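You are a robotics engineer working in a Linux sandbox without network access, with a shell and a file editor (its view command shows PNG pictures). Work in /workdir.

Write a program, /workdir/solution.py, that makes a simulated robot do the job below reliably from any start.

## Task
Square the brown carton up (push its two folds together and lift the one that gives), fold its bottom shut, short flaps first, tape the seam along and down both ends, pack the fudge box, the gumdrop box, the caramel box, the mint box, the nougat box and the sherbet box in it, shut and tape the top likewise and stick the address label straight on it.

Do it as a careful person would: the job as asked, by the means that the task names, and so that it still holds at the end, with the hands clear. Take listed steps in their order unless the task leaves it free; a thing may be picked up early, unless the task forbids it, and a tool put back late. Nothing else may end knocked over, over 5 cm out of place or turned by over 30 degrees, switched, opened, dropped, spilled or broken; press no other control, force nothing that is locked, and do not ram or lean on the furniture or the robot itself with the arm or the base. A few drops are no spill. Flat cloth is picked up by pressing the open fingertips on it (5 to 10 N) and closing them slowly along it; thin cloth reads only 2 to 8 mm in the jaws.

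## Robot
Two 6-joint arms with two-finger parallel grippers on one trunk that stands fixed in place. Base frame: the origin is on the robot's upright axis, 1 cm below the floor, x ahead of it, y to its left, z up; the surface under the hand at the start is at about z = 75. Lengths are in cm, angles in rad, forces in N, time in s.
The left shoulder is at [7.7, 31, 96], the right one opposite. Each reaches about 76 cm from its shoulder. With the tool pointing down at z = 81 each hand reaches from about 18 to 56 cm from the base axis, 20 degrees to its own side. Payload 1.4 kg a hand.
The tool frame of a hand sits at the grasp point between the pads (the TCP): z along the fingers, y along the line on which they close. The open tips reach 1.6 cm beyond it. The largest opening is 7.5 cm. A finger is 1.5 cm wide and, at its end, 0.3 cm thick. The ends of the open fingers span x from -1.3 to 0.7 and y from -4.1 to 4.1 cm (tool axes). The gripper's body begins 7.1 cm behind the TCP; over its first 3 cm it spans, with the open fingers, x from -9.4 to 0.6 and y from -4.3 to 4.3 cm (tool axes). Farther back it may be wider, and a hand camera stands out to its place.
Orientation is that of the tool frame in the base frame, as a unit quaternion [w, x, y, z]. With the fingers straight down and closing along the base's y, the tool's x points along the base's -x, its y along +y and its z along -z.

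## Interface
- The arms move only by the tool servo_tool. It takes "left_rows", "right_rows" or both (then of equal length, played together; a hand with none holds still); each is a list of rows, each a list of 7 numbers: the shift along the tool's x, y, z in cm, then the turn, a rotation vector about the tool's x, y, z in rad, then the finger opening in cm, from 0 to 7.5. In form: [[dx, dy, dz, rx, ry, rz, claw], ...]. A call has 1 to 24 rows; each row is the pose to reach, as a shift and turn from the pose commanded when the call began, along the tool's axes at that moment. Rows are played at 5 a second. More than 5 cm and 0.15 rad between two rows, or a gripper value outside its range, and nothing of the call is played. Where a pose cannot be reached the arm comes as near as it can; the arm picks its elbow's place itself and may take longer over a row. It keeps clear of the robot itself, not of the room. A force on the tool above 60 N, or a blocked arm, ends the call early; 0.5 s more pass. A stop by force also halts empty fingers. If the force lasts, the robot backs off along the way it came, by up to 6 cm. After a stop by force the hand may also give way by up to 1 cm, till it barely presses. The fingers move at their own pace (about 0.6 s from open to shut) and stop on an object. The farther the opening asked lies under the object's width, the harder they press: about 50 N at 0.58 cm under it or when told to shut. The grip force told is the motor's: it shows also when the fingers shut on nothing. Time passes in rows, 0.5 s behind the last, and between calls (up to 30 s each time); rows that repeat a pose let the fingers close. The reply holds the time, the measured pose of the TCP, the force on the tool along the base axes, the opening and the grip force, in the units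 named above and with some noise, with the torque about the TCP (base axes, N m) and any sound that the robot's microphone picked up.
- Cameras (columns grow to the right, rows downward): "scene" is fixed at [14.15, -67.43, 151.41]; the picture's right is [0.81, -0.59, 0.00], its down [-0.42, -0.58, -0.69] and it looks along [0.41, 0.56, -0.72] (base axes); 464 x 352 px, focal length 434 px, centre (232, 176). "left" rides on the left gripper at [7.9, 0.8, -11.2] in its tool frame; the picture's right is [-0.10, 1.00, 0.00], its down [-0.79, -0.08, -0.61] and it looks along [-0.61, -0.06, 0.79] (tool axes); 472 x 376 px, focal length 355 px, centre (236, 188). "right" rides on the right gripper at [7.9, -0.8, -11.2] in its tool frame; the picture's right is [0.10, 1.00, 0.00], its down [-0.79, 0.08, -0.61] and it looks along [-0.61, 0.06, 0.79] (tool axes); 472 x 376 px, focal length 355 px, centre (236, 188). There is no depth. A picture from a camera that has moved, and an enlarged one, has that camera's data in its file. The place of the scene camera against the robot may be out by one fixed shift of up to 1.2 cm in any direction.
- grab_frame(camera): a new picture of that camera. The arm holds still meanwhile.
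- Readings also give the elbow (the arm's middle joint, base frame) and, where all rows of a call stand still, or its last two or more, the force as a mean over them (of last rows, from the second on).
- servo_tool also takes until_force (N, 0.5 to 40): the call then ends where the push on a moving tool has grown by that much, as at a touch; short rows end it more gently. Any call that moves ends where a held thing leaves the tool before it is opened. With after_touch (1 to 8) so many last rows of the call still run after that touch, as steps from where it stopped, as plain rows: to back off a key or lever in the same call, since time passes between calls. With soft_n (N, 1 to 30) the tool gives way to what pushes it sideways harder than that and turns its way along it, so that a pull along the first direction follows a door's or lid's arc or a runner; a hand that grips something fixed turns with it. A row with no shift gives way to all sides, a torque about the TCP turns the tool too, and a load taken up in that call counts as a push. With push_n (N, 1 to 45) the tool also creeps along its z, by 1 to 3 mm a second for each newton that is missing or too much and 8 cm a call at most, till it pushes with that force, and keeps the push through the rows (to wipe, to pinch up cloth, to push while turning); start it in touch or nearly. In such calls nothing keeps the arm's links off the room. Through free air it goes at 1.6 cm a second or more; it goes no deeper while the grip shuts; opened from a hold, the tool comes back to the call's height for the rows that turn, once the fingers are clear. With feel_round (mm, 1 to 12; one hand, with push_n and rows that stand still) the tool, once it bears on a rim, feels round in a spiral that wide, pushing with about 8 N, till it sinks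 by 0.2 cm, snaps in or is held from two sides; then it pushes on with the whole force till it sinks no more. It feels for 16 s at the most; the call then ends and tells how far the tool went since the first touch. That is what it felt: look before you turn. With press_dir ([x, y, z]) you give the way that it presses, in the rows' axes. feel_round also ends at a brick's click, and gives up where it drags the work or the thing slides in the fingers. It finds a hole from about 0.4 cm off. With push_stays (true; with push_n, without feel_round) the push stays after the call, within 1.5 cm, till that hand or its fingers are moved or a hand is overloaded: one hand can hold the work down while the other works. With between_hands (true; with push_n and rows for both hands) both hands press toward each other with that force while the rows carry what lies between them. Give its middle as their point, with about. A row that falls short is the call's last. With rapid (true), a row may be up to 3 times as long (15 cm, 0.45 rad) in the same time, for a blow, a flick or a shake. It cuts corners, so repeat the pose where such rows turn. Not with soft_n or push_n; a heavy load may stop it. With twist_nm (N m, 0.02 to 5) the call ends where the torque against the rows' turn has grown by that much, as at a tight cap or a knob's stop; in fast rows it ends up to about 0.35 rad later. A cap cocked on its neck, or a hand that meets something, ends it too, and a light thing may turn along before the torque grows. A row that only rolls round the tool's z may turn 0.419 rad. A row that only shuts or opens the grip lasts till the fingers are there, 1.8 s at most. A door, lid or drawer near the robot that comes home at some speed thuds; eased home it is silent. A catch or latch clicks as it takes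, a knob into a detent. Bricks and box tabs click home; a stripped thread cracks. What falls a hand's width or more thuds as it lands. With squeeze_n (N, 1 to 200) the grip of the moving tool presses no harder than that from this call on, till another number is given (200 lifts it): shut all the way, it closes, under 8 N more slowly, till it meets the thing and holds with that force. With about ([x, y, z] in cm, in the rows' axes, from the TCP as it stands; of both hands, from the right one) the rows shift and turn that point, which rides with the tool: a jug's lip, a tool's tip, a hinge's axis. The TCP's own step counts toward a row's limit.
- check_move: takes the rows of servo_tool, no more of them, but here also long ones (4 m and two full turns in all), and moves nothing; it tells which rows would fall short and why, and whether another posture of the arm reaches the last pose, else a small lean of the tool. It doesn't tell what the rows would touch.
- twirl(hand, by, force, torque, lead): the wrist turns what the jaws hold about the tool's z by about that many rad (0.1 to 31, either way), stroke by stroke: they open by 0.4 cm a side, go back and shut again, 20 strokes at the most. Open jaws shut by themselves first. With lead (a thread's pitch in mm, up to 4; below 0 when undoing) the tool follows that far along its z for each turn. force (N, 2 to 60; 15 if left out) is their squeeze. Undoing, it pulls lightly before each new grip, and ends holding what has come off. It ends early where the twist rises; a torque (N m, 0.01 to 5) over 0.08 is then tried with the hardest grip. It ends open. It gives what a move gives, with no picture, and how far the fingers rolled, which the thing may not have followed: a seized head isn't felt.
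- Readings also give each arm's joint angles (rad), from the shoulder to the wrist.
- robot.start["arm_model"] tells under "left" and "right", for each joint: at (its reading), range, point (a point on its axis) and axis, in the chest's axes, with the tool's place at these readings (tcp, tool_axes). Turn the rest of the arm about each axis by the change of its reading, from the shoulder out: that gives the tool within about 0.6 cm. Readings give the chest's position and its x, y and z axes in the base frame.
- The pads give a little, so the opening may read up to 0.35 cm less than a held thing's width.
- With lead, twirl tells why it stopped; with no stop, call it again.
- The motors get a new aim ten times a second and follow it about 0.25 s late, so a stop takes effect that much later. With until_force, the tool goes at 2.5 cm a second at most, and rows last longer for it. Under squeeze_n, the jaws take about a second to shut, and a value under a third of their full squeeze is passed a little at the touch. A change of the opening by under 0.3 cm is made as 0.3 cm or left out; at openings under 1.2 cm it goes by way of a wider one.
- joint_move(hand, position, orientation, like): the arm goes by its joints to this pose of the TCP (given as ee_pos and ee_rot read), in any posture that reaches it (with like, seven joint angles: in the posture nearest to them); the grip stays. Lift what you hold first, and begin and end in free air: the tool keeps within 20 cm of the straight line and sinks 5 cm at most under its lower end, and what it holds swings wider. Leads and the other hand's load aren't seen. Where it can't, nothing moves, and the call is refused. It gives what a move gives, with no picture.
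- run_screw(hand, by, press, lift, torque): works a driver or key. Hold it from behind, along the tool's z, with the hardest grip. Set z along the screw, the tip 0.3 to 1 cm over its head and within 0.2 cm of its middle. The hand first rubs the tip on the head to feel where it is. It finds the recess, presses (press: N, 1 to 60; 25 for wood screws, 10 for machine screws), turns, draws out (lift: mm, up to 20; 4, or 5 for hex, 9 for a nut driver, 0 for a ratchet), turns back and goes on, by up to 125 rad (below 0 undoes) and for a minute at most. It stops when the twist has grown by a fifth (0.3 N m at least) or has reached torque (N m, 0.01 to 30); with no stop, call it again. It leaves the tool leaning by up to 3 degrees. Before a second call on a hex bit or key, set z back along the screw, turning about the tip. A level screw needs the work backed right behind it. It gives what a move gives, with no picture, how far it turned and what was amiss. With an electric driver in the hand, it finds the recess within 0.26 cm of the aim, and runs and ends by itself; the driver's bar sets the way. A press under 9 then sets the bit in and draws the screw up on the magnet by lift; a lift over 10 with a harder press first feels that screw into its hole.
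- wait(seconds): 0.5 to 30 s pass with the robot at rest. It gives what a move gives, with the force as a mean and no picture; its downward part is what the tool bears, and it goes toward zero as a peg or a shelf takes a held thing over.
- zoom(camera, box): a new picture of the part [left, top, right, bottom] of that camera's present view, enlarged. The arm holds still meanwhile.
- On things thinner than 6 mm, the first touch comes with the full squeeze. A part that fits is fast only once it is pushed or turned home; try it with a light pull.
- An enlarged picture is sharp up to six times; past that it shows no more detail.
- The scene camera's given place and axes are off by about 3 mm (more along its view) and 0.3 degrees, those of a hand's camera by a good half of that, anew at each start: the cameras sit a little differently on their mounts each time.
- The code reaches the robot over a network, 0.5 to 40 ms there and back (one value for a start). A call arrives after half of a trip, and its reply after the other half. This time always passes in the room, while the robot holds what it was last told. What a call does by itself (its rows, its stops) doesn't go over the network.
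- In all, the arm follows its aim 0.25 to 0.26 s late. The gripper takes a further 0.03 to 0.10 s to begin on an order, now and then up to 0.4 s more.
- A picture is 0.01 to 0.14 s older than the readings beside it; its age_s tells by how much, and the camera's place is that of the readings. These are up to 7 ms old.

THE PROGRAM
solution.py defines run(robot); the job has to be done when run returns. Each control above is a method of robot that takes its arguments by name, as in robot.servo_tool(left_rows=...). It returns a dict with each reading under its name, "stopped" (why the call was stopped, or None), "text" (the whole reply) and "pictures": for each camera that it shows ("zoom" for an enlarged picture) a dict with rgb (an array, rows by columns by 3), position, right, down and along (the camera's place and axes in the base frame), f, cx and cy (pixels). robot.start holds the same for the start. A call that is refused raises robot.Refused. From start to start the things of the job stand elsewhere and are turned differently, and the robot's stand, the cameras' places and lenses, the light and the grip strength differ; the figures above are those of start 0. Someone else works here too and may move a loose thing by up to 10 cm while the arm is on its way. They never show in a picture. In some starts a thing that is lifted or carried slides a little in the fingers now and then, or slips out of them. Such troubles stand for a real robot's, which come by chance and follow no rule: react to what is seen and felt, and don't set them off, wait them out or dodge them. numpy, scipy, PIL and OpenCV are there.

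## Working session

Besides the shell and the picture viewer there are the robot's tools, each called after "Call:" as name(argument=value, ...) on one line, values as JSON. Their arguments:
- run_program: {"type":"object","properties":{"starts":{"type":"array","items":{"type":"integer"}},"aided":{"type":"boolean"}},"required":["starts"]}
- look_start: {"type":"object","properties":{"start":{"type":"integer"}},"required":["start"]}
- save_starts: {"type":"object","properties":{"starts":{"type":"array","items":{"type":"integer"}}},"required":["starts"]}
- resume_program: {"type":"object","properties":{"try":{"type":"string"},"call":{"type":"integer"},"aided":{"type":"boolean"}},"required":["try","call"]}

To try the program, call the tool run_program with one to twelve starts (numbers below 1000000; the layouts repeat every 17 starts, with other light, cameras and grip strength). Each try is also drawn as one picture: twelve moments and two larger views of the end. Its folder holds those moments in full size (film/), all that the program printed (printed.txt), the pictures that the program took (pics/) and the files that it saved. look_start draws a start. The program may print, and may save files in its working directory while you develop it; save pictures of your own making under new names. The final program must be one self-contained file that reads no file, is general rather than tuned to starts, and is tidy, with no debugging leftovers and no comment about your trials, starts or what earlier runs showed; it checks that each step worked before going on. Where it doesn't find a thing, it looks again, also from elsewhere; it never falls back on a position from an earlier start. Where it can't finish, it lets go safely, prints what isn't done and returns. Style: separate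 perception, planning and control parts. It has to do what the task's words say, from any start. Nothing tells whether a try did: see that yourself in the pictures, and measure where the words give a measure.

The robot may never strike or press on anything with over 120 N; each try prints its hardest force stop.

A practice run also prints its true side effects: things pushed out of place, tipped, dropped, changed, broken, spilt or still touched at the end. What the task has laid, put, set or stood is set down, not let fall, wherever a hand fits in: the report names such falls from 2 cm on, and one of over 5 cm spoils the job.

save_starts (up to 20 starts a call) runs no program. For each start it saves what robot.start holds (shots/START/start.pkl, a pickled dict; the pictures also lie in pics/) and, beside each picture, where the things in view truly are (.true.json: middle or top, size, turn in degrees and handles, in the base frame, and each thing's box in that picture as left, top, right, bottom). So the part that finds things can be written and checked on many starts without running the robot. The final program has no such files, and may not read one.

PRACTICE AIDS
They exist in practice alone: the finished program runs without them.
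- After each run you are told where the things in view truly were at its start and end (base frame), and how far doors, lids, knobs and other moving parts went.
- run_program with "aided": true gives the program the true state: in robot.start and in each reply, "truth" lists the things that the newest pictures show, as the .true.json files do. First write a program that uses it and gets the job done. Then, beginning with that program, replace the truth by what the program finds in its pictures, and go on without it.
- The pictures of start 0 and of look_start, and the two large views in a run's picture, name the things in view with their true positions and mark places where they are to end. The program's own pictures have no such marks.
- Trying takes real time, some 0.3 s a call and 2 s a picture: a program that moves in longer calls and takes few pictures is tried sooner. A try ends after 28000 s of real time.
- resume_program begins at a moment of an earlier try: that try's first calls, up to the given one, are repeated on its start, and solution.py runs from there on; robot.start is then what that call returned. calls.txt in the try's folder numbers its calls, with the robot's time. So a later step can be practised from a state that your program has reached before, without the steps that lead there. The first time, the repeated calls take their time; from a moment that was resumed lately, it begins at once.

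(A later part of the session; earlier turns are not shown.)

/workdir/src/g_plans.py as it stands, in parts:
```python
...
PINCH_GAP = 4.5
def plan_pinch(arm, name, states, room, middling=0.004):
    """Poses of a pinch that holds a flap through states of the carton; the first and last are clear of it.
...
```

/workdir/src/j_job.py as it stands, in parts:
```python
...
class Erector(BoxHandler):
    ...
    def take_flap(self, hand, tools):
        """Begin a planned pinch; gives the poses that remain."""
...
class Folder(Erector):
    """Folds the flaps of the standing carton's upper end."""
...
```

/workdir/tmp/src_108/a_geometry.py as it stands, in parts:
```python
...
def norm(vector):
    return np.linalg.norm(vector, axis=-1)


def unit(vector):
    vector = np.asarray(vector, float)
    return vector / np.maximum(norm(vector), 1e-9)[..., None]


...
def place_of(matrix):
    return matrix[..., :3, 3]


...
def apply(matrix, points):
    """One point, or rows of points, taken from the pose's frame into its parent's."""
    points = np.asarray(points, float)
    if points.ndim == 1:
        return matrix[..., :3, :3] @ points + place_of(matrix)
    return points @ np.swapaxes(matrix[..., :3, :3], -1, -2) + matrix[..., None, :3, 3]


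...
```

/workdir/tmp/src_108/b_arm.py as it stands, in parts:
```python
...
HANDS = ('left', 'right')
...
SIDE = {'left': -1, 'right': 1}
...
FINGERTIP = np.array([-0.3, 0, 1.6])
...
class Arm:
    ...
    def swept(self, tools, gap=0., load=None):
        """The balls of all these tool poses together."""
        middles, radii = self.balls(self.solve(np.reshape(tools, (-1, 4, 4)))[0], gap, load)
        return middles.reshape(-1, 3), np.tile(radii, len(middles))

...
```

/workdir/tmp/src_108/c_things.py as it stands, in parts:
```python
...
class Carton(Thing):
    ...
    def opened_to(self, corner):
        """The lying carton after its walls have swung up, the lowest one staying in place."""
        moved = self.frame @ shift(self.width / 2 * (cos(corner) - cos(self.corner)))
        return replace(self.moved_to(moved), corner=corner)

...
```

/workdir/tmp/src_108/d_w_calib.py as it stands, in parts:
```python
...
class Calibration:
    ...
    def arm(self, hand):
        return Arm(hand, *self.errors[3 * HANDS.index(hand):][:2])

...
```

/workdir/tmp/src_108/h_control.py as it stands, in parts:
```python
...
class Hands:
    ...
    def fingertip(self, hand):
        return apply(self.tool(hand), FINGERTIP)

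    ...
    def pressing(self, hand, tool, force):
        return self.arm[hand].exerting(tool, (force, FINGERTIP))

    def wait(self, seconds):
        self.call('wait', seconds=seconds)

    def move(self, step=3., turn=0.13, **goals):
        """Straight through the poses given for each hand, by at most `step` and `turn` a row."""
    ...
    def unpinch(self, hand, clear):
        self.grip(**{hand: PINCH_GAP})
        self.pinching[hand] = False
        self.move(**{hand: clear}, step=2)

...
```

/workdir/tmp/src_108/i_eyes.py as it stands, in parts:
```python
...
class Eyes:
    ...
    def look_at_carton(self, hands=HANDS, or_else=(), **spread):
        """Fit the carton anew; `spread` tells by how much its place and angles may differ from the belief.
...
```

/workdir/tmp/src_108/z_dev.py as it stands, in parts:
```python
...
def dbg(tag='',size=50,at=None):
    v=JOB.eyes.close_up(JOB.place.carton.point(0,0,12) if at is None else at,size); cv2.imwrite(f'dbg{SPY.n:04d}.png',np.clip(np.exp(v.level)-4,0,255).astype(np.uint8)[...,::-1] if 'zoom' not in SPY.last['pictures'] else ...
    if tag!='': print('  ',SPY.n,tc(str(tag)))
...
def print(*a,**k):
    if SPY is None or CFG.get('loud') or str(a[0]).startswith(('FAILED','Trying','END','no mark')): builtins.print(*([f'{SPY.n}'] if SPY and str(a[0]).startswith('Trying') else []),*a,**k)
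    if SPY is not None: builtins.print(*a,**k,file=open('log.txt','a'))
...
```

```bash
cd /workdir && ./show slide_standing set_on_spot plan_slide plan_closing_spot plan_packing_spot; for s in 124 126; do echo == $s; sed -n '/^#16/,$p' runs/108_start$s/log.txt | grep -v "let_go\|draw_back\|sync" | cut -c1-200 | head -32; done
```

```text
# j_job.py
    def slide_standing(self, goal):
        """Between two fingertips, which at the end make up for what they have lagged."""
        hands, carton = self.hands, self.place.carton
        paths, aims = self.take_between_tips(plan_slide, goal, 9 if carton.contents else 6)
        targets = {hand: goal.point(apply(inverse(carton.frame), hands.fingertip(hand))[0], -SIDE[hand] * (goal.width / 2 + CARD), 0)
                   for hand in HANDS}
        hands.move(**aims, step=0.7)
        lags = {hand: pose((targets[hand] - hands.fingertip(hand)) * [1, 1, 0]) for hand in HANDS}
        self.place.carton = carton.moved_to(goal.frame)
        hands.move(**{hand: lags[hand] @ aims[hand][-1] for hand in HANDS}, step=0.7)
        hands.move(**{hand: lags[hand] @ paths[hand][-2:] for hand in HANDS}, step=0.7)
# j_job.py
    def set_on_spot(self, spot):
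        leeway = iter(((2, 3), (2.5, 4), (3.5, 5), (5, 8)))
        self.shape(lambda carton: carton.is_near(spot, *next(leeway)), lambda: self.slide_standing(spot), x=2, y=2, yaw=5)
# g_plans.py
def plan_slide(arm, hand, carton, goal, room, squeeze):
    """Poses in which a gripping fingertip on a long wall takes the standing carton along; the first and last are clear of it.

    The left hand has the far wall, the right one the near wall.
    """
    ways = [carton.moved_to(blend(carton.frame, goal.frame, part)) for part in (0, 0, 0.5, 1, 1)]
    frames = [way.frame @ shift(0, -SIDE[hand] * (carton.width / 2 + CARD + out), carton.rim - 3.5)
              for way, out in zip(ways, (3, 0, 0, 0, 3))]
    rooms, force = [room.plus(way.blocks()) for way in ways], vec(0, SIDE[hand] * squeeze, 0)
    with contextlib.suppress(NoWay):
        return plan_touch(arm, frames, rooms, force, least=0.2)
    return plan_touch(arm, frames, rooms, force)
# g_plans.py
def plan_closing_spot(arms, place, upright):
    """Where one end of the carton is folded shut and taped, within good reach of both hands."""
    spots, merit = rate_work_spots(arms, place, upright)
    return spots.moved_to(spots.frame[best_of(merit - 0.004 * np.hypot(spots.x - 42, spots.y + 7), 'tape the carton on the table')])
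# g_plans.py
def plan_packing_spot(arms, place):
    """Near enough for the left hand to reach down into the carton."""
    spots, merit = rate_work_spots(arms, place, True)
    reach = norm((spots.place - place_of(arms['left'].base))[:, :2])
    return spots.moved_to(spots.frame[best_of(merit - 0.08 * np.maximum(reach, 45), 'pack the carton on the table')])
== 124
#16 pack the sherb @822 2s
   827 . take_between_tips:11 | l tip -0.2 8.7 6.4 lag 0.2 0.1 0.4 F 2 3 -1 g0.0/43 | r tip -0.5 -9.4 6.1 lag 0.5 0.6 0.7 F -0 -5 2 g0.0/45
   829 . slide_standing:6 | l tip 6.6 -0.9 6.4 lag -1.1 -4.7 1.1 F -8 8 1 g0.0/43 | r tip 5.8 -18.3 7.0 lag 0.4 0.8 0.9 F 1 -6 -0 g0.0/45
   830 . slide_standing:9 | l tip -0.3 8.6 6.4 lag -0.4 -4.6 1.2 F -7 6 1 g0.0/42 | r tip -0.5 -9.0 7.1 lag 0.3 1.0 0.8 F 1 -8 -2 g0.0/45
   831 . slide_standing:10 | l tip 0.8 11.8 6.7 lag 0.1 0.0 0.1 F -3 -3 0 g0.0/42 | r tip -1.2 -12.3 6.7 lag 0.2 0.1 0.1 F -0 2 -2 g0.0/44
  836 see(46.6,-6.6,-30) c89 N4 F-3 L-15 | T(46.6,-6.5,-32) t0 c88 lt-16
   839 . take_between_tips:11 | l tip -0.1 9.0 6.6 lag 0.1 -0.1 0.2 F 3 2 -1 g0.0/42 | r tip -0.0 -8.9 6.8 lag 0.0 0.1 -0.0 F -1 -3 1 g0.0/44
   840 . slide_standing:6 | l tip 0.0 8.4 6.4 lag -1.6 -4.3 1.1 F -5 9 1 g0.0/42 | r tip -1.5 -9.0 6.9 lag 0.5 1.2 1.0 F 2 -10 0 g0.0/45
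   841 . slide_standing:9 | l tip -0.3 8.6 6.3 lag -0.6 -4.3 1.3 F -6 6 -0 g0.0/42 | r tip -0.1 -8.9 6.8 lag 0.4 1.3 1.1 F 3 -10 2 g0.0/45
   842 . slide_standing:10 | l tip 0.5 11.8 6.5 lag 0.0 0.2 0.2 F -5 -3 1 g0.0/43 | r tip -0.9 -12.0 6.8 lag 0.4 0.1 0.0 F -1 2 -3 g0.0/45
  847 see(46.6,-6.7,-31) c89 N4 F-2 L-15 | T(46.6,-6.5,-32) t0 c88 lt-16
   850 . take_between_tips:11 | l tip -0.2 9.0 6.6 lag 0.2 -0.2 0.2 F 4 3 -2 g0.0/42 | r tip 0.0 -8.9 7.0 lag -0.1 0.1 -0.2 F -1 -1 1 g0.0/45
   851 . slide_standing:6 | l tip -0.1 8.4 6.4 lag -1.5 -4.3 1.1 F -6 7 2 g0.0/42 | r tip -1.3 -8.9 6.9 lag 0.5 1.2 0.9 F 0 -9 2 g0.0/45
   852 . slide_standing:9 | l tip -0.5 8.7 6.4 lag -0.6 -4.3 1.1 F -7 5 2 g0.0/42 | r tip -0.0 -8.9 6.9 lag 0.4 1.3 0.9 F 3 -8 -1 g0.0/45
   853 . slide_standing:10 | l tip 0.5 12.0 6.7 lag -0.0 0.1 0.1 F -3 -4 1 g0.0/42 | r tip -0.7 -11.9 6.6 lag 0.2 0.0 0.2 F -0 1 -2 g0.0/45
  858 see(46.6,-6.5,-30) c89 N3 F-2 L-15 | T(46.6,-6.5,-32) t0 c88 lt-16
FAILED fold the short top flaps 858 Trouble('it did not work in several tries') until:2263 < shape:2268 < set_on_spot:2739 < fold_short_top_flaps:2875 < run:3268
   859 end T(46.6,-6.5,-32) t0 c88 lt-16
== 126
#16 pack the sherb @923 2s
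   928 . take_between_tips:11 | l tip -0.1 8.8 6.4 lag 0.1 -0.0 0.3 F 3 4 -2 g0.0/43 | r tip -0.0 -9.1 6.4 lag 0.0 0.3 0.3 F -1 -4 1 g0.0/43
   930 . slide_standing:6 | l tip 6.3 -2.8 6.5 lag -1.5 -4.1 1.0 F -2 10 0 g0.0/43 | r tip 4.1 -20.0 6.7 lag 0.7 0.8 0.9 F 1 -6 -2 g0.0/43
   931 . slide_standing:9 | l tip 0.0 8.8 6.5 lag -0.8 -4.4 1.1 F -8 5 1 g0.0/43 | r tip 0.2 -8.7 6.9 lag 0.3 0.8 0.7 F 2 -7 -2 g0.0/42
   932 . slide_standing:10 | l tip 0.5 11.7 6.6 lag -0.0 -0.1 0.1 F -5 -5 1 g0.0/43 | r tip -0.8 -12.2 6.5 lag 0.2 0.1 0.2 F 1 0 -2 g0.0/43
  937 see(42.5,-6.5,-29) c88 N4 F-6 L-17 | T(42.6,-6.3,-31) t0 c88 bt5 lt-16
   940 . take_between_tips:11 | l tip 0.0 9.0 6.5 lag -0.0 -0.2 0.2 F 2 2 -1 g0.0/43 | r tip -0.1 -9.0 6.6 lag 0.1 0.2 0.1 F 1 -4 1 g0.0/43
   941 . slide_standing:6 | l tip 0.6 8.5 6.3 lag -1.4 -4.0 1.2 F -5 7 1 g0.0/42 | r tip -1.4 -8.9 6.8 lag 0.6 1.0 0.9 F 1 -10 -0 g0.0/43
   942 . slide_standing:9 | l tip -0.1 8.8 6.2 lag -0.5 -4.3 1.4 F -6 8 2 g0.0/43 | r tip -0.1 -8.8 6.7 lag 0.4 1.1 0.9 F 3 -8 -4 g0.0/43
   943 . slide_standing:10 | l tip 0.6 11.7 6.6 lag 0.0 0.0 0.1 F -4 -3 2 g0.0/43 | r tip -0.9 -11.9 6.6 lag 0.2 0.0 0.1 F 1 0 -1 g0.0/43
  948 see(42.6,-6.4,-29) c88 N4 F-5 L-17 | T(42.6,-6.3,-31) t0 c88 bt5 lt-16
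   951 . take_between_tips:11 | l tip 0.0 8.9 6.5 lag -0.0 -0.2 0.2 F 4 3 -3 g0.0/43 | r tip -0.3 -9.0 6.5 lag 0.3 0.3 0.2 F -1 -2 1 g0.0/43
   952 . slide_standing:6 | l tip 0.7 8.4 6.3 lag -1.5 -4.0 1.2 F -2 8 1 g0.0/43 | r tip -1.4 -8.9 6.8 lag 0.6 0.9 0.9 F 1 -10 -1 g0.0/43
   953 . slide_standing:9 | l tip -0.1 8.8 6.3 lag -0.5 -4.3 1.2 F -5 8 0 g0.0/43 | r tip -0.3 -8.8 6.7 lag 0.5 1.1 1.0 F 3 -8 -2 g0.0/43
   954 . slide_standing:10 | l tip 0.5 11.7 6.6 lag 0.0 -0.0 0.1 F -4 -4 1 g0.0/43 | r tip -1.2 -12.1 6.5 lag 0.3 0.2 0.2 F -0 1 -2 g0.0/43
  959 see(42.5,-6.4,-30) c88 N3 F-6 L-17 | T(42.6,-6.2,-31) t0 c88 bt5 lt-16
FAILED fold the short top flaps 959 Trouble('it did not work in several tries') until:2263 < shape:2268 < set_on_spot:2739 < fold_short_top_flaps:2875 < run:3268
   960 end T(42.6,-6.2,-31) t0 c88 bt5 lt-16
```

```bash
cd /workdir && ./show Erector Folder
```

```text
# j_job.py
class Erector(BoxHandler):
    """Squares the carton, stands it up and turns it over."""

    def squeeze_folds(self, carton, pitches, force, corner=0.):
        """Aims for both hands that push the two folds toward each other."""
        tools = {'left': fold_touch(carton, 'left', pitches['left'], corner, -0.25),
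                 'right': fold_touch(carton, 'right', pitches['right'], corner, -0.25 - 2.75 * ramp(corner, 25, 90))}
        way = unit(place_of(tools['right'] - tools['left']))
        forces = {'left': force * carton.way(1, 0, 0) - 2 * UP, 'right': -force * way}
        return {hand: self.hands.pressing(hand, tools[hand], forces[hand]) for hand in HANDS}

    def fold_pitch(self, hand, corners):
        carton = self.place.carton
        return plan_fold_pitch(self.hands.arm[hand], lambda pitch: [fold_touch(carton, hand, pitch, corner, up, 1.5)
                                                                    for corner in corners for up in (4, 0.5)], self.room(carton), 0)

    def slide_flat(self, goal):
        """Between two pads, which grip the card where the fingers' outsides would slip."""
        hands, carton = self.hands, self.place.carton
        ways = [carton.moved_to(blend(carton.frame, goal.frame, part)) for part in np.linspace(0, 1, 6)]
        stations = [(carton, 4, 1.5), (carton, -0.1, 1.5), *((way, -0.1) for way in (carton, *ways)), (goal, 0.3, 1.5), (goal, 4, 1.5)]
        paths, aims, pull = {}, {}, 2 * unit(goal.place - carton.place)
        for hand in HANDS:
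            pitch = plan_fold_pitch(hands.arm[hand], lambda pitch: [fold_clasp(way, hand, pitch, up, 1.5) for way in (carton, goal)
                                                                    for up in (4, 0.5)], self.room(carton), OPEN, 0)
            paths[hand] = [fold_clasp(way, hand, pitch, *offsets) for way, *offsets in stations]
            forces = [*(carton.way(-push * SIDE[hand], 0, -2.5) for push in (0, 2, 6)),
                      *(way.way(-7 * SIDE[hand], 0, -1.5) + pull for way in ways[1:])]
            aims[hand] = [hands.pressing(hand, tool, force) for tool, force in zip(paths[hand][1:], forces)]
        hands.grip(left=OPEN, right=OPEN)
        for hand in HANDS:
            hands.travel(hand, paths[hand][0], self.room())
        for stage in (slice(1), slice(1, 3), slice(3, None)):
            hands.move(**{hand: aims[hand][stage] for hand in HANDS}, step=0.8)
        self.place.carton = ways[-1]
        hands.move(**{hand: paths[hand][-2:] for hand in HANDS}, step=1.2)

    def unfold(self):
        """Push the folds together, lift the right one as it gives, and lead it up until the walls stand."""
        hands, carton = self.hands, self.place.carton
        corner = carton.corner if carton.corner > 8 else 0
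        pitches = {hand: self.fold_pitch(hand, (corner, 45, 90)) for hand in HANDS}
        hands.grip(left=0, right=0)
        for hand in HANDS:
            hands.travel(hand, fold_touch(carton, hand, pitches[hand], corner, 4, 1.5), self.room())
        out = 1.5 if corner else 0.6
        hands.move(**{hand: fold_touch(carton, hand, pitches[hand], corner, -0.25, out) for hand in HANDS}, step=1.2)
        for force in (2, 4 if corner else 8):
            hands.move(**self.squeeze_folds(carton, pitches, force, corner), step=1)
        if not corner:
            corner, spans = 32, []
            for force in range(8, 42, 3):
                hands.move(**self.squeeze_folds(carton, pitches, force, corner), step=1)
                spans.append(norm(hands.fingertip('left') - hands.fingertip('right')) + 0.06 * force)
                if spans[-1] < min(spans[0] - 0.6, carton.length + carton.width + 1):
                    break
        aims = [self.squeeze_folds(carton, pitches, 4, now) for now in np.linspace(corner + 3, 94, 7)]
        hands.move(**{hand: [aim[hand] for aim in aims] for hand in HANDS}, step=1.2)
        hands.wait(4)
        hands.move(right=[self.squeeze_folds(carton, pitches, 0, now)['right'] for now in (85, 70, 55)], step=1.2)
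        self.place.carton = carton.opened_to(50)
        hands.draw_back('left', 5)
        hands.draw_back('right', 5, carton.way(1, 0, 1))

    def overbend(self):
        """Lean the walls so far over that they spring back to square.

        The left hand keeps the carton from sliding until the right one can do so by pressing down on it.
        """
        hands, carton = self.hands, self.place.carton
        stations = [(carton.corner, 3, STRADDLE_GAP, 3), *((corner, 1.6, STRADDLE_GAP) for corner in np.linspace(carton.corner, 104, 4)),
                    (104, 0, STRADDLE_GAP), *((corner, 0, OPEN) for corner in (104, 114, 124, 136)), (88, 3, OPEN, 3)]
        pitch = plan_fold_pitch(hands.arm['right'], lambda pitch: [fold_straddle(carton, pitch, *station) for station in stations],
                                self.room(carton), OPEN, 5)
        hover, *tools, clear = (fold_straddle(carton, pitch, *station) for station in stations)
        rising, leaning, pitch = tools[:5], tools[5:], self.fold_pitch('left', [104])
        hands.grip(left=0, right=STRADDLE_GAP)
        hands.travel('left', fold_touch(carton, 'left', pitch, 104, 3, 2.5), self.room())
        hands.move(left=[fold_touch(carton, 'left', pitch, 104, up, 0.3) for up in (1, -0.5)], step=1.2)
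        hands.travel('right', hover, self.room())
        self.place.carton = carton.opened_to(104)
        for tool, press in zip(rising, (0, 0, 0, 0, 10)):
            hands.insist(right=hands.pressing('right', tool, carton.way(-3, 0, -press)), step=1)
        hands.gap['right'] = OPEN
        hands.insist(right=hands.pressing('right', leaning[0], carton.way(-1, 0, -12)), step=1)
        hands.draw_back('left', 8, carton.way(-1, 0, 0.7))
        hands.travel('left', ASIDE['left'], self.room())
        hands.move(right=[hands.pressing('right', tool, carton.way(-1, 0, -press)) for tool, press in zip(leaning[1:], (12, 11, 10))],
                   step=0.8)
        hands.wait(7)
        hands.move(right=[*leaning[:0:-1], clear], step=1.2)
        self.place.carton = carton.opened_to(90)

    def square_up(self):
        goal = plan_squaring_spot(self.place, self.spot)
        self.eyes.look_at_carton(x=3, y=3)
        self.shape(lambda carton: carton.is_near(goal, 2.5, 7), lambda: self.slide_flat(goal), 4, x=3, y=3)
        self.shape(lambda carton: carton.corner > 28, self.unfold, corner=15, y=3)
        self.shape(lambda carton: carton.corner > 84, self.overbend, corner=10, y=3)

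    def take_flap(self, hand, tools):
        """Begin a planned pinch; gives the poses that remain."""
        hands = self.hands
        self.give_way(OTHER[hand], tools)
        hands.grip(**{hand: PINCH_GAP})
        hands.travel(hand, tools[0], self.room())
        hands.move(**{hand: tools[1]}, step=1.5)
        hands.pinch(hand)
        return tools[2:]

    def tip_upright(self, goal):
        """Take the upper flap that faces the robot, and roll the carton onto its far end."""
        hands, carton = self.hands, self.place.carton
        states = standing_up(carton, goal, 30)
        _, first, *tools, clear = plan_pinch(hands.arm['left'], 'F', states, self.room(carton), 0.03)
        hands.travel('right', ASIDE['right'], self.room())
        hands.grip(left=6)
        bent, straight = (place_of(state.flap_frame('F') @ shift(z=carton.flap - 1.5)) for state in (states[0][1], carton))
        astride = pose(straight - bent) @ first
        hovers = pose(carton.way(*grid([0, 3, -3], [-5, -4, -3], 0))) @ astride
        hands.travel('left', hovers[np.minimum(hands.arm['left'].solve(hovers)[1], 0.05).argmax()], self.room())
        hands.move(left=[astride, first @ shift(y=2 * np.sign(first[2, 1]))], step=1)
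        hands.gap['left'] = 2
        hands.move(left=first, step=0.7)
        hands.pinch('left')
        hands.move(left=tools, step=0.7, turn=0.05)
        self.place.carton = replace(carton.moved_to(goal.frame), lying=False)
        hands.unpinch('left', clear)

    def stand_bottom_up(self):
        self.shape(lambda carton: not carton.lying, lambda: self.tip_upright(self.spot), x=3, y=3, yaw=8, corner=6, F=8)

    def stand_on_bottom(self):
        self.shape(lambda carton: not carton.lying, lambda: self.tip_upright(self.packing_spot), x=2, y=2, yaw=6, F=8, N=4)

    def take_between_tips(self, plan, goal, squeeze):
        """Set both fingertips on the carton; gives each hand's planned poses from there on, and the aims that squeeze at them."""
        hands, carton = self.hands, self.place.carton
        paths = {hand: plan(hands.arm[hand], hand, carton, goal, self.room(carton), squeeze) for hand in HANDS}
        ways = unit(apply(paths['right'], FINGERTIP) - apply(paths['left'], FINGERTIP))
        aims = {hand: [hands.pressing(hand, tool, -squeeze * SIDE[hand] * way) for tool, way in zip(paths[hand], ways)][1:-1]
                for hand in HANDS}
        hands.grip(left=0, right=0)
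        self.give_way('left', paths['right'][:1])
        for hand in ('right', 'left'):
            hands.travel(hand, paths[hand][0], self.room())
        hands.move(**{hand: paths[hand][1] for hand in HANDS}, step=0.7)
        return {hand: paths[hand][1:] for hand in HANDS}, aims

    def slide_standing(self, goal):
        """Between two fingertips, which at the end make up for what they have lagged."""
        hands, carton = self.hands, self.place.carton
        paths, aims = self.take_between_tips(plan_slide, goal, 9 if carton.contents else 6)
        targets = {hand: goal.point(apply(inverse(carton.frame), hands.fingertip(hand))[0], -SIDE[hand] * (goal.width / 2 + CARD), 0)
                   for hand in HANDS}
        hands.move(**aims, step=0.7)
        lags = {hand: pose((targets[hand] - hands.fingertip(hand)) * [1, 1, 0]) for hand in HANDS}
        self.place.carton = carton.moved_to(goal.frame)
        hands.move(**{hand: lags[hand] @ aims[hand][-1] for hand in HANDS}, step=0.7)
        hands.move(**{hand: lags[hand] @ paths[hand][-2:] for hand in HANDS}, step=0.7)

    def set_on_spot(self, spot):
        leeway = iter(((2, 3), (2.5, 4), (3.5, 5), (5, 8)))
        self.shape(lambda carton: carton.is_near(spot, *next(leeway)), lambda: self.slide_standing(spot), x=2, y=2, yaw=5)

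    def roll_over(self, squeeze):
        """A quarter turn between two fingertips."""
        with contextlib.suppress(Trouble):
            self.set_on_spot(self.spot)
        goal = plan_rolling_spot(self.place, self.spot)
        paths, aims = self.take_between_tips(plan_roll, goal, squeeze)
        self.hands.move(**{hand: aims[hand][0] for hand in HANDS}, step=0.7)
        self.hands.move(**{hand: aims[hand][1:] for hand in HANDS}, step=0.7)
        self.place.carton = replace(goal, corner=self.place.carton.corner)
        self.hands.move(**{hand: paths[hand][-2:] for hand in HANDS}, step=0.7)

    def lay_on_side(self):
        standing, squeezes = self.place.carton, iter((8, 11, 12))
        self.until(lambda: self.place.carton.lying, lambda: self.roll_over(next(squeezes)), lambda: self.eyes.look_at_rolled_carton(standing))
# j_job.py
class Folder(Erector):
    """Folds the flaps of the standing carton's upper end."""
    CREASE = 50         # a fresh crease is too stiff for a push; pinched and bent this far, it gives
    CREASED = 15        # it then stays bent by more than this
    FOLDED = 45         # and by more than this once it has been pressed shut
    OVERBEND = 152      # from this far in, a flap springs back to about shut

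    def plan_crease(self, hand, name, carton, room, angle=CREASE):
        """Take the flap where it is, bring the carton into the given state, bend the flap and ease it back.

        A hand that bends the far flap swings down close by the near one, so that gets a wide berth.
        """
        states, room = folding(carton, name, angle), room.plus(carton.blocks()[4:5] if name == 'F' else (), spare=1.3)
        return plan_pinch(self.hands.arm[hand], name, [(np.eye(4), self.place.carton), *states, states[-2]], room)

    def crease(self, hand, name, carton=None, angle=CREASE):
        """The hand presses the carton down, the more so if it bends the flap outward and would tip it."""
        hands, carton = self.hands, carton or self.place.carton
        *tools, back, clear = self.take_flap(hand, self.plan_crease(hand, name, carton, self.room_for(hand, self.place.carton), angle))
        self.place.carton = replace(carton, **{name: sprung_back(angle)})
        forces = vec(0, np.array([0, 15, 22, 22, 22]) / carton.rim * (angle < 0), -8 if angle < 0 else -3) @ carton.hinge(name)[:3, :3].T
        hands.move(**{hand: [hands.pressing(hand, tool, force) for tool, force in zip(tools, forces)]}, step=1, turn=0.07)
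        hands.wait(3)
        hands.move(**{hand: back}, step=1)
        hands.unpinch(hand, clear)

    def flare(self, name, limit):
        """Bend a flap outward, unless its angle is under the limit. If it can, the other hand holds the opposite flap."""
        hand, opposite, angle = 'right' if name == 'N' else 'left', FLAPS[FLAPS.index(name) - 2], 1.5 * limit - 24

        def attempt():
            with contextlib.suppress(NoWay):
                return self.crease_held(hand, name, opposite, self.place.carton, angle, 7)
            return self.crease(hand, name, angle=angle)

        self.shape(lambda carton: getattr(carton, name) < limit, attempt, **{name: 6})

    def spread_flaps(self):
        """The left one makes room for the hand's camera."""
        for name, limit in (('N', 3), ('F', 3), ('L', -7)):
            self.flare(name, limit)

    def crease_short_flap(self, name, act):
        """A long flap that leans in would jam it. After a failure, one that seems upright is flared as well."""
        limits = iter((2, -4, -4))

        def attempt():
            limit = next(limits)
            self.flare('N', limit)
            self.flare('F', limit)
            act()

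        self.shape(lambda carton: getattr(carton, name) > self.CREASED, attempt, **{name: 15})

    def crease_held(self, hand, name, held, carton, angle=CREASE, press=0):
        """The same while the other hand holds another flap, so that the carton can neither slide nor tip."""
        hands, other, room = self.hands, OTHER[hand], self.room(self.place.carton)
        room = replace(room, balls=hands.arm[hand].swept(self.plan_crease(hand, name, carton, room, angle), PINCH_GAP))
        tools = plan_pinch(hands.arm[other], held, [(np.eye(4), self.place.carton)], room)
        self.take_flap(other, tools)
        hands.move(**{other: hands.pressing(other, tools[1], -press * UP)}, step=1)
        self.crease(hand, name, carton, angle)
        hands.move(**{other: tools[1]}, step=1)
        hands.unpinch(other, tools[2])

    def plan_push(self, hand, name, states, rooms, across):
        """The poses of a push on a short flap, and the aims that give it the force needed."""
        tools = plan_flap_push(self.hands.arm[hand], hand, name, states, rooms, across)
        return tools, np.array([self.hands.pressing(hand, tool, force * state.flap_frame(name)[:3, 1])
                                for tool, force, state in zip(tools, (0, 1, 3, 3, 3, 3, 3.5), states)])

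    def push_short_flaps(self, left, right, across=0., last_room=None):
        """Both at once, so that the carton stays put; gives the aims of each hand, which stays at the last."""
        hands, carton = self.hands, self.place.carton
        angles = np.minimum(np.linspace(min(carton.L, carton.R, 70) + 18, left, 6)[:, None], (left, right))
        states, room = [carton] + [replace(carton, L=now[0], R=now[1]) for now in angles], self.room(carton)
        tools, left_aims = self.plan_push('left', 'L', states, [room] * len(states), 0)
        rooms = [replace(room, balls=hands.arm['left'].swept(tool)) for tool in tools]
        if last_room:
            rooms[-1] = replace(last_room, balls=tuple(map(np.concatenate, zip(rooms[-1].balls, last_room.balls))))
        aims = {'left': left_aims, 'right': self.plan_push('right', 'R', states, rooms, across)[1]}
        hands.grip(left=0, right=0)
        self.give_way('left', aims['right'][:1])
        for hand in ('right', 'left'):
            hands.travel(hand, aims[hand][0], self.room())
        hands.move(**{hand: aims[hand][1:] for hand in HANDS}, step=1, turn=0.1)
        hands.wait(6)
        return aims

    def shut_short_flaps(self):
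        aims = self.push_short_flaps(self.OVERBEND, self.OVERBEND)
        self.hands.move(**{hand: aims[hand][-2::-1] for hand in HANDS}, step=1.5)
        self.place.carton = replace(self.place.carton, corner=90, L=90, R=90)

    def fold_short_bottom_flaps(self):
        """While the left hand holds a long flap, the right one pulls the walls square as it begins on its own."""
        self.crease_short_flap('R', lambda: self.crease_held('right', 'R', 'F', self.place.carton.opened_to(90)))
        self.crease_short_flap('L', lambda: self.crease('right', 'L'))
        self.shape(lambda carton: min(carton.L, carton.R) > 80, self.shut_short_flaps, L=12, R=12)

    def shut_and_hold_short_flaps(self):
        """The boxes keep the right flap from being pushed far in, so the right hand stays on it."""
        hands, shut = self.hands, replace(self.place.carton, L=90, R=94)
        if hands.holding_down['right']:
            self.lift_off('right', 11)
            self.place.carton = replace(self.place.carton, R=sprung_back(shut.R))
        arm, room = hands.arm['left'], self.room(self.place.carton)
        to_come = [*plan_pinch(arm, 'F', folding(shut, 'F', self.CREASE), room),
                   *plan_flap_press(arm, 'left', replace(shut, F=sprung_back(self.CREASE)), 'F', room)]
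        room = replace(room, balls=arm.swept(to_come, PINCH_GAP)).plus(shut.sweep('F'), spare=0.8)
        aims = self.push_short_flaps(self.OVERBEND, shut.R, -3.8, room)
        hands.move(left=aims['left'][-2::-1], step=1.5)
        self.place.carton = shut
        if hands.fingertip('right')[2] > shut.table + shut.top + 2:
            raise Trouble('the right flap does not go down')
        hands.holding_down['right'] = True

    def fold_short_top_flaps(self):
        self.set_on_spot(self.top_spot)
        for name in 'RL':
            self.crease_short_flap(name, lambda: self.crease('right', name))
        self.shape(lambda carton: carton.L > 75 and self.hands.holding_down['right'], self.shut_and_hold_short_flaps, L=12, R=12)

    def press_flap(self, hand, name):
        """The fingertip grips, so it can press nearly plumb and hardly pushes the carton away."""
        hands, carton = self.hands, self.place.carton
        hover, *tools, clear = plan_flap_press(hands.arm[hand], hand, carton, name, self.room_for(hand, carton))
        self.give_way(OTHER[hand], tools)
        hands.grip(**{hand: 0})
        hands.travel(hand, hover, self.room())
        forces = vec(0, [0, 0.5, 2.5, 2.5, 1.5, 0.5], [0, 0, -5, -7, -8, -10]) @ carton.hinge(name)[:3, :3].T
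        hands.move(**{hand: [hands.pressing(hand, tool, force) for tool, force in zip(tools, forces)]}, step=0.8)
        hands.wait(6)
        hands.move(**{hand: [*tools[:-4:-1], clear]}, step=1.2)
        self.place.carton = replace(carton, **{name: sprung_back(90)})

    def crease_long_flap(self, name, spot):
        """As far as the hand can go; the pinch also draws the carton to the spot."""
        for angle in range(78, self.CREASE, -4):
            with contextlib.suppress(NoWay):
                return self.crease('left', name, self.place.carton.moved_to(spot.frame), angle)
        return self.crease('left', name, self.place.carton.moved_to(spot.frame))

    def fold_long_flap(self, name, spot, press):
        """If a press fails and shoves the carton away, it begins again with the crease."""
        def attempt():
            self.shape(lambda carton: getattr(carton, name) > self.CREASED and carton.is_near(spot, 5, 14),
                       lambda: self.crease_long_flap(name, spot), **{name: 12})
            press()

        self.shape(lambda carton: getattr(carton, name) > self.FOLDED, attempt, **{'F': 6, name: 12})

    def fold_far_flap(self, spot):
        self.fold_long_flap('F', spot, lambda: self.press_flap('left', 'F'))

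    def press_near_flap(self):
        """The far flap has kept it from being creased far, so it takes a harder push. The left hand holds the carton against that."""
        hands, shut = self.hands, replace(self.place.carton, F=90)
        room = self.room(self.place.carton)
        to_come = hands.arm['right'].swept(plan_flap_press(hands.arm['right'], 'right', shut, 'N', room))
        hold = plan_far_hold(hands.arm['left'], shut, replace(room, balls=to_come))
        self.give_way('right', from_above(hold, 7))
        self.hold_down('left', hold, 15, 0, 7)
        self.place.carton = shut
        self.press_flap('right', 'N')
        self.lift_off('left', 8)
        self.place.carton = replace(self.place.carton, F=sprung_back(90))

    def fold_near_flap(self, spot):
        self.fold_long_flap('N', spot, self.press_near_flap)
        self.set_on_spot(spot)

    def fold_long_bottom_flaps(self):
        self.fold_far_flap(self.spot)
        self.fold_near_flap(self.spot)

    def fold_long_top_flaps(self):
        self.fold_far_flap(self.place.carton)
        self.lift_off('right', 11)
        self.fold_near_flap(self.top_spot)
```

```bash
cd /workdir && for s in 134 128; do echo == $s; sed -n '/^#4/,$p' runs/108_start$s/log.txt | grep -v "let_go\|draw_back\|sync" | cut -c1-190 | head -48; done
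```

```text
== 134
#4 stand it botto @263 1s
   265 . take_flap:6 | l tip 2.4 8.7 23.6 lag 0.1 0.1 0.1 F 6 1 2 g4.5/0
   267 . crease_held:6 | l tip 2.4 8.7 23.6 lag 0.2 0.0 0.1 F 3 0 1 g0.3/56
   270 . take_flap:6 | l tip 2.4 8.7 23.6 lag 0.2 0.1 0.1 F 3 1 2 g0.3/56 | r tip 12.0 -0.4 23.3 lag 0.1 0.1 0.3 F 3 2 1 g4.5/0
   272 . crease:6 | l tip 3.4 8.3 23.6 lag 0.5 0.5 0.1 F 1 0 2 g0.3/56 | r tip 9.4 -1.1 21.2 lag -1.6 -0.1 -1.5 F 4 -1 2 g0.3/55
   274 . crease:8 | l tip 3.4 8.3 23.6 lag 0.6 0.5 0.1 F 2 1 2 g0.3/56 | r tip 10.0 -1.1 22.1 lag -1.1 0.9 0.4 F 3 1 -1 g0.3/56
   276 . unpinch:3 | l tip 3.5 8.3 23.6 lag 0.5 0.5 0.1 F 3 0 1 g0.3/56 | r tip 6.0 -0.3 26.2 lag 0.1 0.1 0.0 F -0 -1 -2 g4.5/0
   277 . crease_held:8 | l tip 3.5 8.3 23.6 lag 0.5 0.5 0.1 F 3 -0 2 g0.3/56
   279 . unpinch:3 | l tip 4.0 8.8 28.1 lag -0.0 0.2 0.4 F -6 -2 -4 g4.5/0
  284 see(38.9,-6.3,-43) c85 N2 R29 F-2 | T(38.7,-6.3,-43) t0 c85 bb-5 rb26
   288 . take_flap:6 | r tip -12.2 -0.6 24.2 lag 0.0 0.0 0.1 F -0 4 2 g4.5/0
   290 . crease:6 | r tip -7.4 -1.1 22.1 lag 0.1 -0.2 -1.2 F 1 -1 4 g0.3/56
   292 . crease:8 | r tip -8.4 -0.9 23.0 lag -0.2 0.1 0.1 F -1 -1 0 g0.3/56
   294 . unpinch:3 | r tip -6.3 -1.2 26.0 lag 0.0 0.1 0.1 F -2 -3 -1 g4.4/0
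  299 see(39.2,-7.0,-42) c84 N-2 R29 F-3 L25 | T(39.0,-6.7,-42) t0 c85 bb-5 lb25 rb26
   303 . push_short_flaps:14 | l tip -7.2 0.4 19.0 lag -3.9 -0.7 -6.9 F 1 2 26 g0.0/43 | r tip 10.4 3.7 18.6 lag 0.1 -3.7 -6.4 F 0 -0 12 g0.0/43
   305 . shut_short_flaps:2 | l tip -11.7 0.0 24.8 lag -0.4 -0.0 0.1 F 2 -0 1 g0.0/44 | r tip 11.5 0.0 25.0 lag 0.2 -0.0 -0.1 F 1 1 -0 g0.0/43
  310 see(34.8,-4.1,-44) c87 N-2 R54 F-6 L54 | T(34.6,-3.9,-44) t0 c87 bb-8 lb36 rb38
Trying again: the fingertip cannot get to where it has to push
  319 see(34.7,-4.0,-44) c88 N2 R40 F-8 L43 | T(34.6,-3.9,-44) t0 c87 bb-8 lb36 rb38
Trying again: the fingertip cannot get to where it has to push
  328 see(34.7,-3.9,-44) c88 R40 F-9 L39 | T(34.6,-3.9,-44) t0 c87 bb-8 lb36 rb38
FAILED fold the short bottom flaps 328 Trouble('the fingertip cannot get to where it has to push') plan_stroke:1261 < plan_flap_push:1681 < plan_push:2824 < push_short_flaps:2837 < shut_shor
   329 end T(34.6,-3.9,-44) t0 c87 bb-8 lb36 rb38
== 128
#4 stand it botto @348 1s
   350 . take_flap:6 | l tip -4.0 9.2 24.3 lag -0.1 -0.3 0.1 F -3 -0 2 g4.5/0
   352 . crease_held:6 | l tip -3.8 9.0 24.6 lag -0.2 -0.0 -0.2 F -0 0 0 g0.3/52
   356 . take_flap:6 | l tip -3.8 8.9 24.6 lag -0.2 0.0 -0.2 F -1 -1 0 g0.3/52 | r tip 11.7 -2.1 23.1 lag 0.1 0.1 0.1 F 3 3 2 g4.5/0
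   358 . crease:6 | l tip -2.4 8.4 24.6 lag -0.2 0.6 -0.2 F -5 -0 2 g0.3/52 | r tip 10.0 -3.3 21.1 lag -2.2 0.6 -1.3 F 9 4 0 g0.3/52
   360 . crease:8 | l tip -2.4 8.3 24.6 lag -0.2 0.7 -0.2 F -4 0 3 g0.3/52 | r tip 10.8 -3.6 22.0 lag -1.7 1.5 0.2 F 4 -1 0 g0.3/52
   362 . unpinch:3 | l tip -2.4 8.3 24.6 lag -0.2 0.6 -0.2 F 1 -0 2 g0.3/52 | r tip 6.0 -2.0 26.0 lag 0.1 -0.0 0.1 F 0 -1 -2 g4.5/0
   363 . crease_held:8 | l tip -2.4 8.3 24.6 lag -0.2 0.6 -0.2 F -0 -1 2 g0.3/52
   365 . unpinch:3 | l tip -2.7 9.4 28.8 lag 0.1 -0.1 -0.1 F 1 -1 -2 g4.5/0
  370 see(41.4,-9.5,-43) c79 N5 R27 F-6 | T(41.6,-9.6,-43) t0 c79 bb-6 rb27
   372 . take_flap:6 | l tip 0.6 8.9 23.6 lag 0.0 0.1 0.2 F 6 1 2 g4.5/0
   374 . crease_held:6 | l tip 0.4 9.0 23.2 lag -2.7 -0.1 -4.0 F -1 -1 7 g0.3/52
   376 . take_flap:6 | l tip 0.4 9.0 23.2 lag -2.7 -0.2 -3.9 F -1 -1 5 g0.3/52 | r tip 3.5 -7.6 25.0 lag 0.1 -0.4 -1.7 F -2 3 14 g4.5/0
   378 . crease:6 | l tip 0.4 9.5 23.2 lag -2.7 -0.7 -3.9 F 0 2 8 g0.3/51 | r tip 3.4 -9.9 24.3 lag -1.2 -1.3 -4.6 F 1 -4 16 g0.3/52
   380 . crease:8 | l tip 0.5 9.6 23.2 lag -2.8 -0.8 -3.9 F 1 -0 6 g0.3/52 | r tip 3.6 -9.2 24.8 lag 0.1 -0.4 -1.6 F -2 -5 9 g0.3/52
   [381] right hand out of reach, approached as far as the arm can: row 1 (row 1: the arm can't take that pose from this posture; short by 0.0 cm and
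   382 . unpinch:3 | l tip 0.4 9.3 23.2 lag -2.7 -0.4 -3.9 F -2 -0 8 g0.3/52 | r tip 3.8 -11.3 28.0 lag -0.1 0.4 0.1 F -1 -1 -2 g4.5/0
   383 . crease_held:8 | l tip 0.6 9.0 23.8 lag -0.0 0.0 0.0 F 3 1 -0 g0.3/52
   385 . unpinch:3 | l tip 0.5 9.6 28.2 lag 0.1 -0.0 0.2 F -7 -1 -4 g4.5/0
  391 see(41.7,-9.3,-43) c79 N-6 R27 F-7 | T(41.8,-9.3,-43) t0 c79 bb-7 fb-8 rb27
   394 . take_flap:6 | r tip -12.3 -0.8 23.0 lag 0.1 0.1 0.1 F -1 4 2 g4.5/0
   396 . crease:6 | r tip -8.5 -1.8 21.3 lag 0.3 0.1 -1.1 F 1 -0 5 g0.3/53
   398 . crease:8 | r tip -9.4 -1.4 22.1 lag 0.0 0.1 -0.0 F 1 1 0 g0.3/53
   400 . unpinch:3 | r tip -6.4 -1.9 25.9 lag -0.1 -0.0 0.1 F -2 -2 -2 g4.5/0
  405 see(41.9,-9.5,-42) c78 N-9 R27 F-6 L25 | T(41.9,-9.6,-44) t0 c79 bb-7 fb-9 lb25 rb27
   409 . push_short_flaps:14 | l tip -6.8 1.4 19.7 lag -4.4 -1.7 -7.6 F -1 -1 22 g0.0/38 | r tip 7.6 3.5 20.3 lag 3.1 -3.3 -8.1 F -5 -4 21 g0.0/40
   411 . shut_short_flaps:2 | l tip -12.1 0.2 24.6 lag 0.0 -0.1 0.3 F 5 -1 2 g0.0/37 | r tip 11.8 -0.0 24.7 lag 0.1 0.0 0.2 F -4 -2 -2 g0.0/40
  416 see(42.1,-8.9,-43) c83 N-10 R54 F-8 L53 | T(42.1,-8.9,-44) t0 c84 bb-8 fb-11 lb39 rb38
   419 . push_short_flaps:14 | l tip -6.6 1.0 19.0 lag -4.6 -1.2 -6.9 F -1 0 21 g0.0/38 | r tip 6.7 2.7 19.4 lag 4.0 -2.4 -7.2 F -9 -4 24 g0.0/40
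   421 . shut_short_flaps:2 | l tip -9.4 -0.0 23.7 lag 0.3 -0.3 0.4 F 2 1 1 g0.0/37 | r tip 9.2 0.2 23.8 lag -0.3 0.1 0.3 F -1 -1 -2 g0.0/40
  426 see(42.2,-9.1,-44) c85 N-11 R54 F-8 L54 | T(42.3,-8.9,-44) t0 c85 bb-8 fb-11 lb44 rb43
   429 . push_short_flaps:14 | l tip -6.6 0.7 18.6 lag -4.6 -0.9 -6.6 F -2 1 21 g0.0/38 | r tip 6.8 1.9 18.9 lag 3.9 -1.6 -6.5 F 1 -1 24 g0.0/40
   431 . shut_short_flaps:2 | l tip -9.1 -0.1 23.7 lag 0.1 -0.2 0.4 F 4 -0 1 g0.0/38 | r tip 9.3 0.1 24.1 lag -0.3 0.2 -0.0 F -1 -2 -3 g0.0/40
  436 see(42.2,-9.0,-44) c86 N-10 R53 F-10 L54 | T(42.3,-8.8,-44) t0 c86 bb-8 fb-11 ft-4 lb47 rb45
FAILED fold the short bottom flaps 436 Trouble('it did not work in several tries') until:2263 < shape:2268 < fold_short_bottom_flaps:2855 < run:3268
   437 end T(42.3,-8.8,-44) t0 c86 bb-8 fb-11 ft-4 lb47 rb45
```

```bash
cd /workdir && python - <<'EOF'
import glob,re
for f in sorted(glob.glob('runs/*/log.txt')):
    if f<'runs/094': continue
    s=open(f).read()
    if '#3 ' not in s: continue
    def seg(a,b):
        i=s.find(f'\n#{a} '); j=s.find(f'\n#{b} '); return s[max(i,0):j if j>0 else None]
    cs=lambda t:' '.join(re.findall(r'T\([^)]*\) t\d+ c(\d+)',t))
    t=seg(4,5); p=re.findall(r'push_short_flaps:14 \| l tip \S+ \S+ (\S+) .*?\| r tip \S+ \S+ (\S+)',t)
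    last=re.findall(r'T\([^)]*\) t\d+ (c.*)',t.split('push_short_flaps')[0])
    print(f[5:-8],'|',cs(seg(2,3)),'|',cs(seg(3,4)),'|',cs(t),'|',last[-1:] ,p)
EOF
```

```text
094_start11 | 2 2 2 47 93 | 87 | 85 85 88 | ['c85 bb-4 lb25 rb25'] [('12.6', '13.3')]
094_start12 | 2 2 48 94 | 86 | 87 86 88 | ['c86 bb-5 lb25 rb26'] [('12.6', '13.1')]
094_start13 | 2 2 2 39 93 | 83 | 85 85 88 | ['c85 bb-3 lb25 rb26'] [('12.6', '12.6')]
094_start15 | 2 2 45 92 | 85 | 87 86 85 88 | ['c85 bb-6 lb25 rb26'] [('13.4', '14.6')]
094_start16 | 2 2 47 94 | 83 | 83 82 85 88 | ['c85 bb-4 lb25 rb26'] [('12.6', '12.6')]
094_start6 | 2 2 47 94 | 87 | 88 88 88 88 | ['c88 bb-6 lb25 rb25'] [('12.8', '12.8')]
094_start7 | 2 2 29 93 | 86 | 84 85 88 | ['c85 bb-5 lb25 rb26'] [('12.5', '12.7')]
094_start8 | 2 2 2 48 94 | 87 | 86 85 85 88 | ['c85 bb-6 lb25 rb26'] [('12.3', '12.7')]
094_start9 | 2 2 45 92 | 78 | 78 79 84 88 | ['c84 bb-4 lb24 rb27'] [('12.3', '12.5')]
100_start104 | 2 2 48 93 | 86 | 88 87 86 88 | ['c86 bb-5 fb-7 lb25 rb26'] [('12.3', '12.5')]
100_start105 | 2 2 46 93 | 83 | 84 85 83 89 | ['c83 bb-7 fb-8 lb25 rb26'] [('14.6', '15.7')]
100_start106 | 2 2 48 94 | 87 | 88 87 87 88 | ['c87 bb-6 fb-9 lb26 rb26'] [('12.5', '12.9')]
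100_start107 | 2 2 45 93 | 84 | 85 86 86 88 | ['c86 bb-4 fb-7 lb25 rb27'] [('12.8', '12.8')]
100_start108 | 2 2 45 93 | 86 | 88 87 88 | ['c87 bb-5 lb25 rb26'] [('12.6', '12.6')]
100_start111 | 2 2 47 93 | 83 | 84 84 88 | ['c84 bb-4 lb25 rb27'] [('12.4', '12.8')]
100_start112 | 2 2 48 93 | 80 | 80 84 88 | ['c84 bb-3 ft2 lb25 rb27'] [('12.3', '12.5')]
100_start114 | 2 2 48 92 | 85 | 87 86 88 | ['c86 bb-4 lb25 rb26'] [('12.8', '12.3')]
100_start118 | 2 2 47 92 | 84 | 85 86 86 88 | ['c86 bb-4 fb-9 lb25 rb26'] [('12.5', '12.8')]
108_start106 | 2 2 46 93 | 86 | 88 89 89 88 | ['c89 bb-5 fb-7 lb25 rb26'] [('12.8', '12.9')]
108_start119 | 2 2 47 92 | 82 | 82 84 88 | ['c84 bb-4 lb24 rb27'] [('12.7', '12.6')]
108_start120 | 2 2 45 93 | 82 | 84 84 88 | ['c84 lb25 rb27'] [('12.8', '12.8')]
108_start124 | 2 2 47 93 | 84 | 86 85 88 | ['c85 bb-5 lb25 rb27'] [('13.1', '13.0')]
108_start126 | 2 2 45 92 | 74 | 83 84 89 | ['c84 bb-3 lb25 rb28'] [('12.4', '12.7')]
108_start127 | 2 2 46 93 | 83 | 82 85 88 | ['c85 bb-5 lb25 rb27'] [('12.5', '12.5')]
108_start128 | 2 2 46 92 | 80 | 79 79 79 84 85 86 86 | ['c79 bb-7 fb-9 lb25 rb27'] [('19.7', '20.3'), ('19.0', '19.4'), ('18.6', '18.9')]
108_start131 | 2 2 46 94 | 87 | 86 87 86 88 | ['c86 bb-5 fb-7 lb25 rb26'] [('12.6', '12.6')]
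108_start132 | 2 2 46 92 | 80 | 81 85 86 87 88 | ['c85 bb-6 lb25 rb27'] [('19.3', '19.2'), ('18.9', '18.8'), ('12.7', '13.6')]
108_start134 | 2 2 46 92 | 82 | 85 85 87 87 87 87 | ['c85 bb-5 lb25 rb26'] [('19.0', '18.6')]
```

```bash
cd /workdir && echo '{"split":["push_short_flaps","tip_upright"],"until":5}' > dev.json && grep -h "^#[34]" runs/108_start134/log.txt runs/108_start128/log.txt; ./show plan_flap_push standing_up plan_pinch folding
```

```text
#3 square the car @246 4s
#4 stand it botto @263 1s
#3 square the car @330 4s
#4 stand it botto @348 1s
# g_plans.py
def plan_flap_push(arm, hand, name, states, rooms, across=0.):
    """Poses in which a shut fingertip hovers before a short flap, and then has it in each later state of the carton."""
    frames = [states[0].flap_frame(name, getattr(states[0], name) - 22)] + [state.flap_frame(name) for state in states[1:]]
    points = [apply(frame, [0, -0.35, 6.6]) + states[0].way(0, across, 0) for frame in frames]
    return plan_stroke(arm, points, [room.plus(state.blocks()) for room, state in zip(rooms, states)],
                       states[0].way(-0.5 * SIDE[hand], 0, -1))
# g_plans.py
def standing_up(lying, goal, bend):
    """States of a lying carton that is lifted by its upper flap, set on an edge, and tipped upright at the goal."""
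    upright, half_width = replace(lying, lying=False), lying.width / 2 + CARD
    first = lying.frame @ shift(y=lying.flap / 2 - lying.rim / 2)
    last = goal.frame @ shift(y=-half_width)
    states = [(np.eye(4), replace(lying, F=-bend))]
    for tilt, part, lift in ((75, 0, 1), (60, 0.15, 2.5), (50, 0.6, 2.5), (43, 1, 2), (43, 1, -0.2), (30, 1, -0.2),
                             (15, 1, -0.1), (0, 1, 0)):
        tipped = rot_x(tilt) @ shift(y=half_width)
        swing = min(0, apply(tipped, [0, half_width, lying.rim])[1])
        motion = blend(first, last, part) @ shift(0, -swing, lift) @ tipped
        states.append((motion @ inverse(upright.frame), replace(upright, F=-bend * tilt / 90)))
    return states
# g_plans.py
def plan_pinch(arm, name, states, room, middling=0.004):
    """Poses of a pinch that holds a flap through states of the carton; the first and last are clear of it.

    A state is a pair: a motion of the whole carton, and the carton that it is applied to.
    """
    half = states[0][1].span(name) / 2 - 2.5
    along, slant, flip, depth = grid(np.linspace(-half, half, 9), np.arange(-80, 81, 8), [0, 180], [1.2, 2.2])
    pinches = [motion @ flap_pinch(carton, name, along, slant, flip, depth) for motion, carton in states]
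    rooms = []
    for motion, carton in states:
        blocks = [Block(motion @ block.frame, block.half) for block in carton.blocks()]
        flap = blocks.pop(4 + FLAPS.index(name))
        rooms.append(room.plus(blocks, [flap]))
    comfort, ends = rate_paths(arm, np.stack(pinches, 1), rooms, 0, 0), []
    for end in (0, -1):
        (motion, carton), flap = states[end], rooms[end].grasped[-1]
        below = (pinches[end][:, :3, :3] @ FINGER_BALLS[:, :3].T).swapaxes(1, 2) @ -flap.frame[:3, 2] + FINGER_BALLS[:, 3]
        ends.append(motion @ flap_pinch(carton, name, along, slant, flip, -1.2 - below.max(1)))
        comfort = np.minimum(comfort, rate_paths(arm, np.stack([ends[-1], pinches[end]], 1), rooms[end], PINCH_GAP, 0) + 0.05)
    best = best_of(comfort - middling * np.abs(along) - 0.001 * np.abs(slant) + 0.06 * depth, 'pinch the flap')
    return np.array([tools[best] for tools in (ends[0], *pinches, ends[1])])
# g_plans.py
def folding(carton, name, angle):
    """States of the carton while one flap is folded to the angle."""
    return [(np.eye(4), replace(carton, **{name: now})) for now in np.linspace(getattr(carton, name), angle, 5)]
```

```bash
cd /workdir && export PYTHONPATH=$PYTHONPATH:. OMP_NUM_THREADS=1 OPENBLAS_NUM_THREADS=1 && cat > tmp/x.py <<'EOF'
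def _sq(self):
    hands, carton = self.hands, self.place.carton
    room = self.room(carton); C=(carton.corner, 90, 98, 106, 98, 90)
    states=[(np.eye(4), carton.opened_to(c)) for c in C]
    P={'right':plan_pinch(hands.arm['right'],'R',states,room)}
    P['left']=plan_pinch(hands.arm['left'],'F',states,replace(room,balls=hands.arm['right'].swept(P['right'],PINCH_GAP)))
    T={h:self.take_flap(h,P[h]) for h in HANDS}; dbg('took')
    for i,f in enumerate((3,4.5,6,3,0)):
        way=unit((place_of(T['right'][i])-place_of(T['left'][i]))*[1,1,0])
        hands.move(**{h:hands.pressing(h,T[h][i],-SIDE[h]*f*way) for h in HANDS},step=0.7)
        if i==2: hands.wait(4)
        dbg(f'sq {C[i+1]} {f} d%.1f/%.1f'%(norm((hands.fingertip('left')-hands.fingertip('right'))[:2]),norm((apply(T['left'][i],FINGERTIP)-apply(T['right'][i],FINGERTIP))[:2])))
    self.place.carton=states[-1][1]
    for h in ('right','left'): hands.unpinch(h,T[h][-1])
    self.eyes.look_at_carton(corner=6)
_f=Folder.fold_short_bottom_flaps
def _g(self): _sq(self); _f(self)
Folder.fold_short_bottom_flaps=_g
EOF
./build tmp/x.py && ./show opened_to
```

```text
# c_things.py
    def opened_to(self, corner):
        """The lying carton after its walls have swung up, the lowest one staying in place."""
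        moved = self.frame @ shift(self.width / 2 * (cos(corner) - cos(self.corner)))
        return replace(self.moved_to(moved), corner=corner)
```

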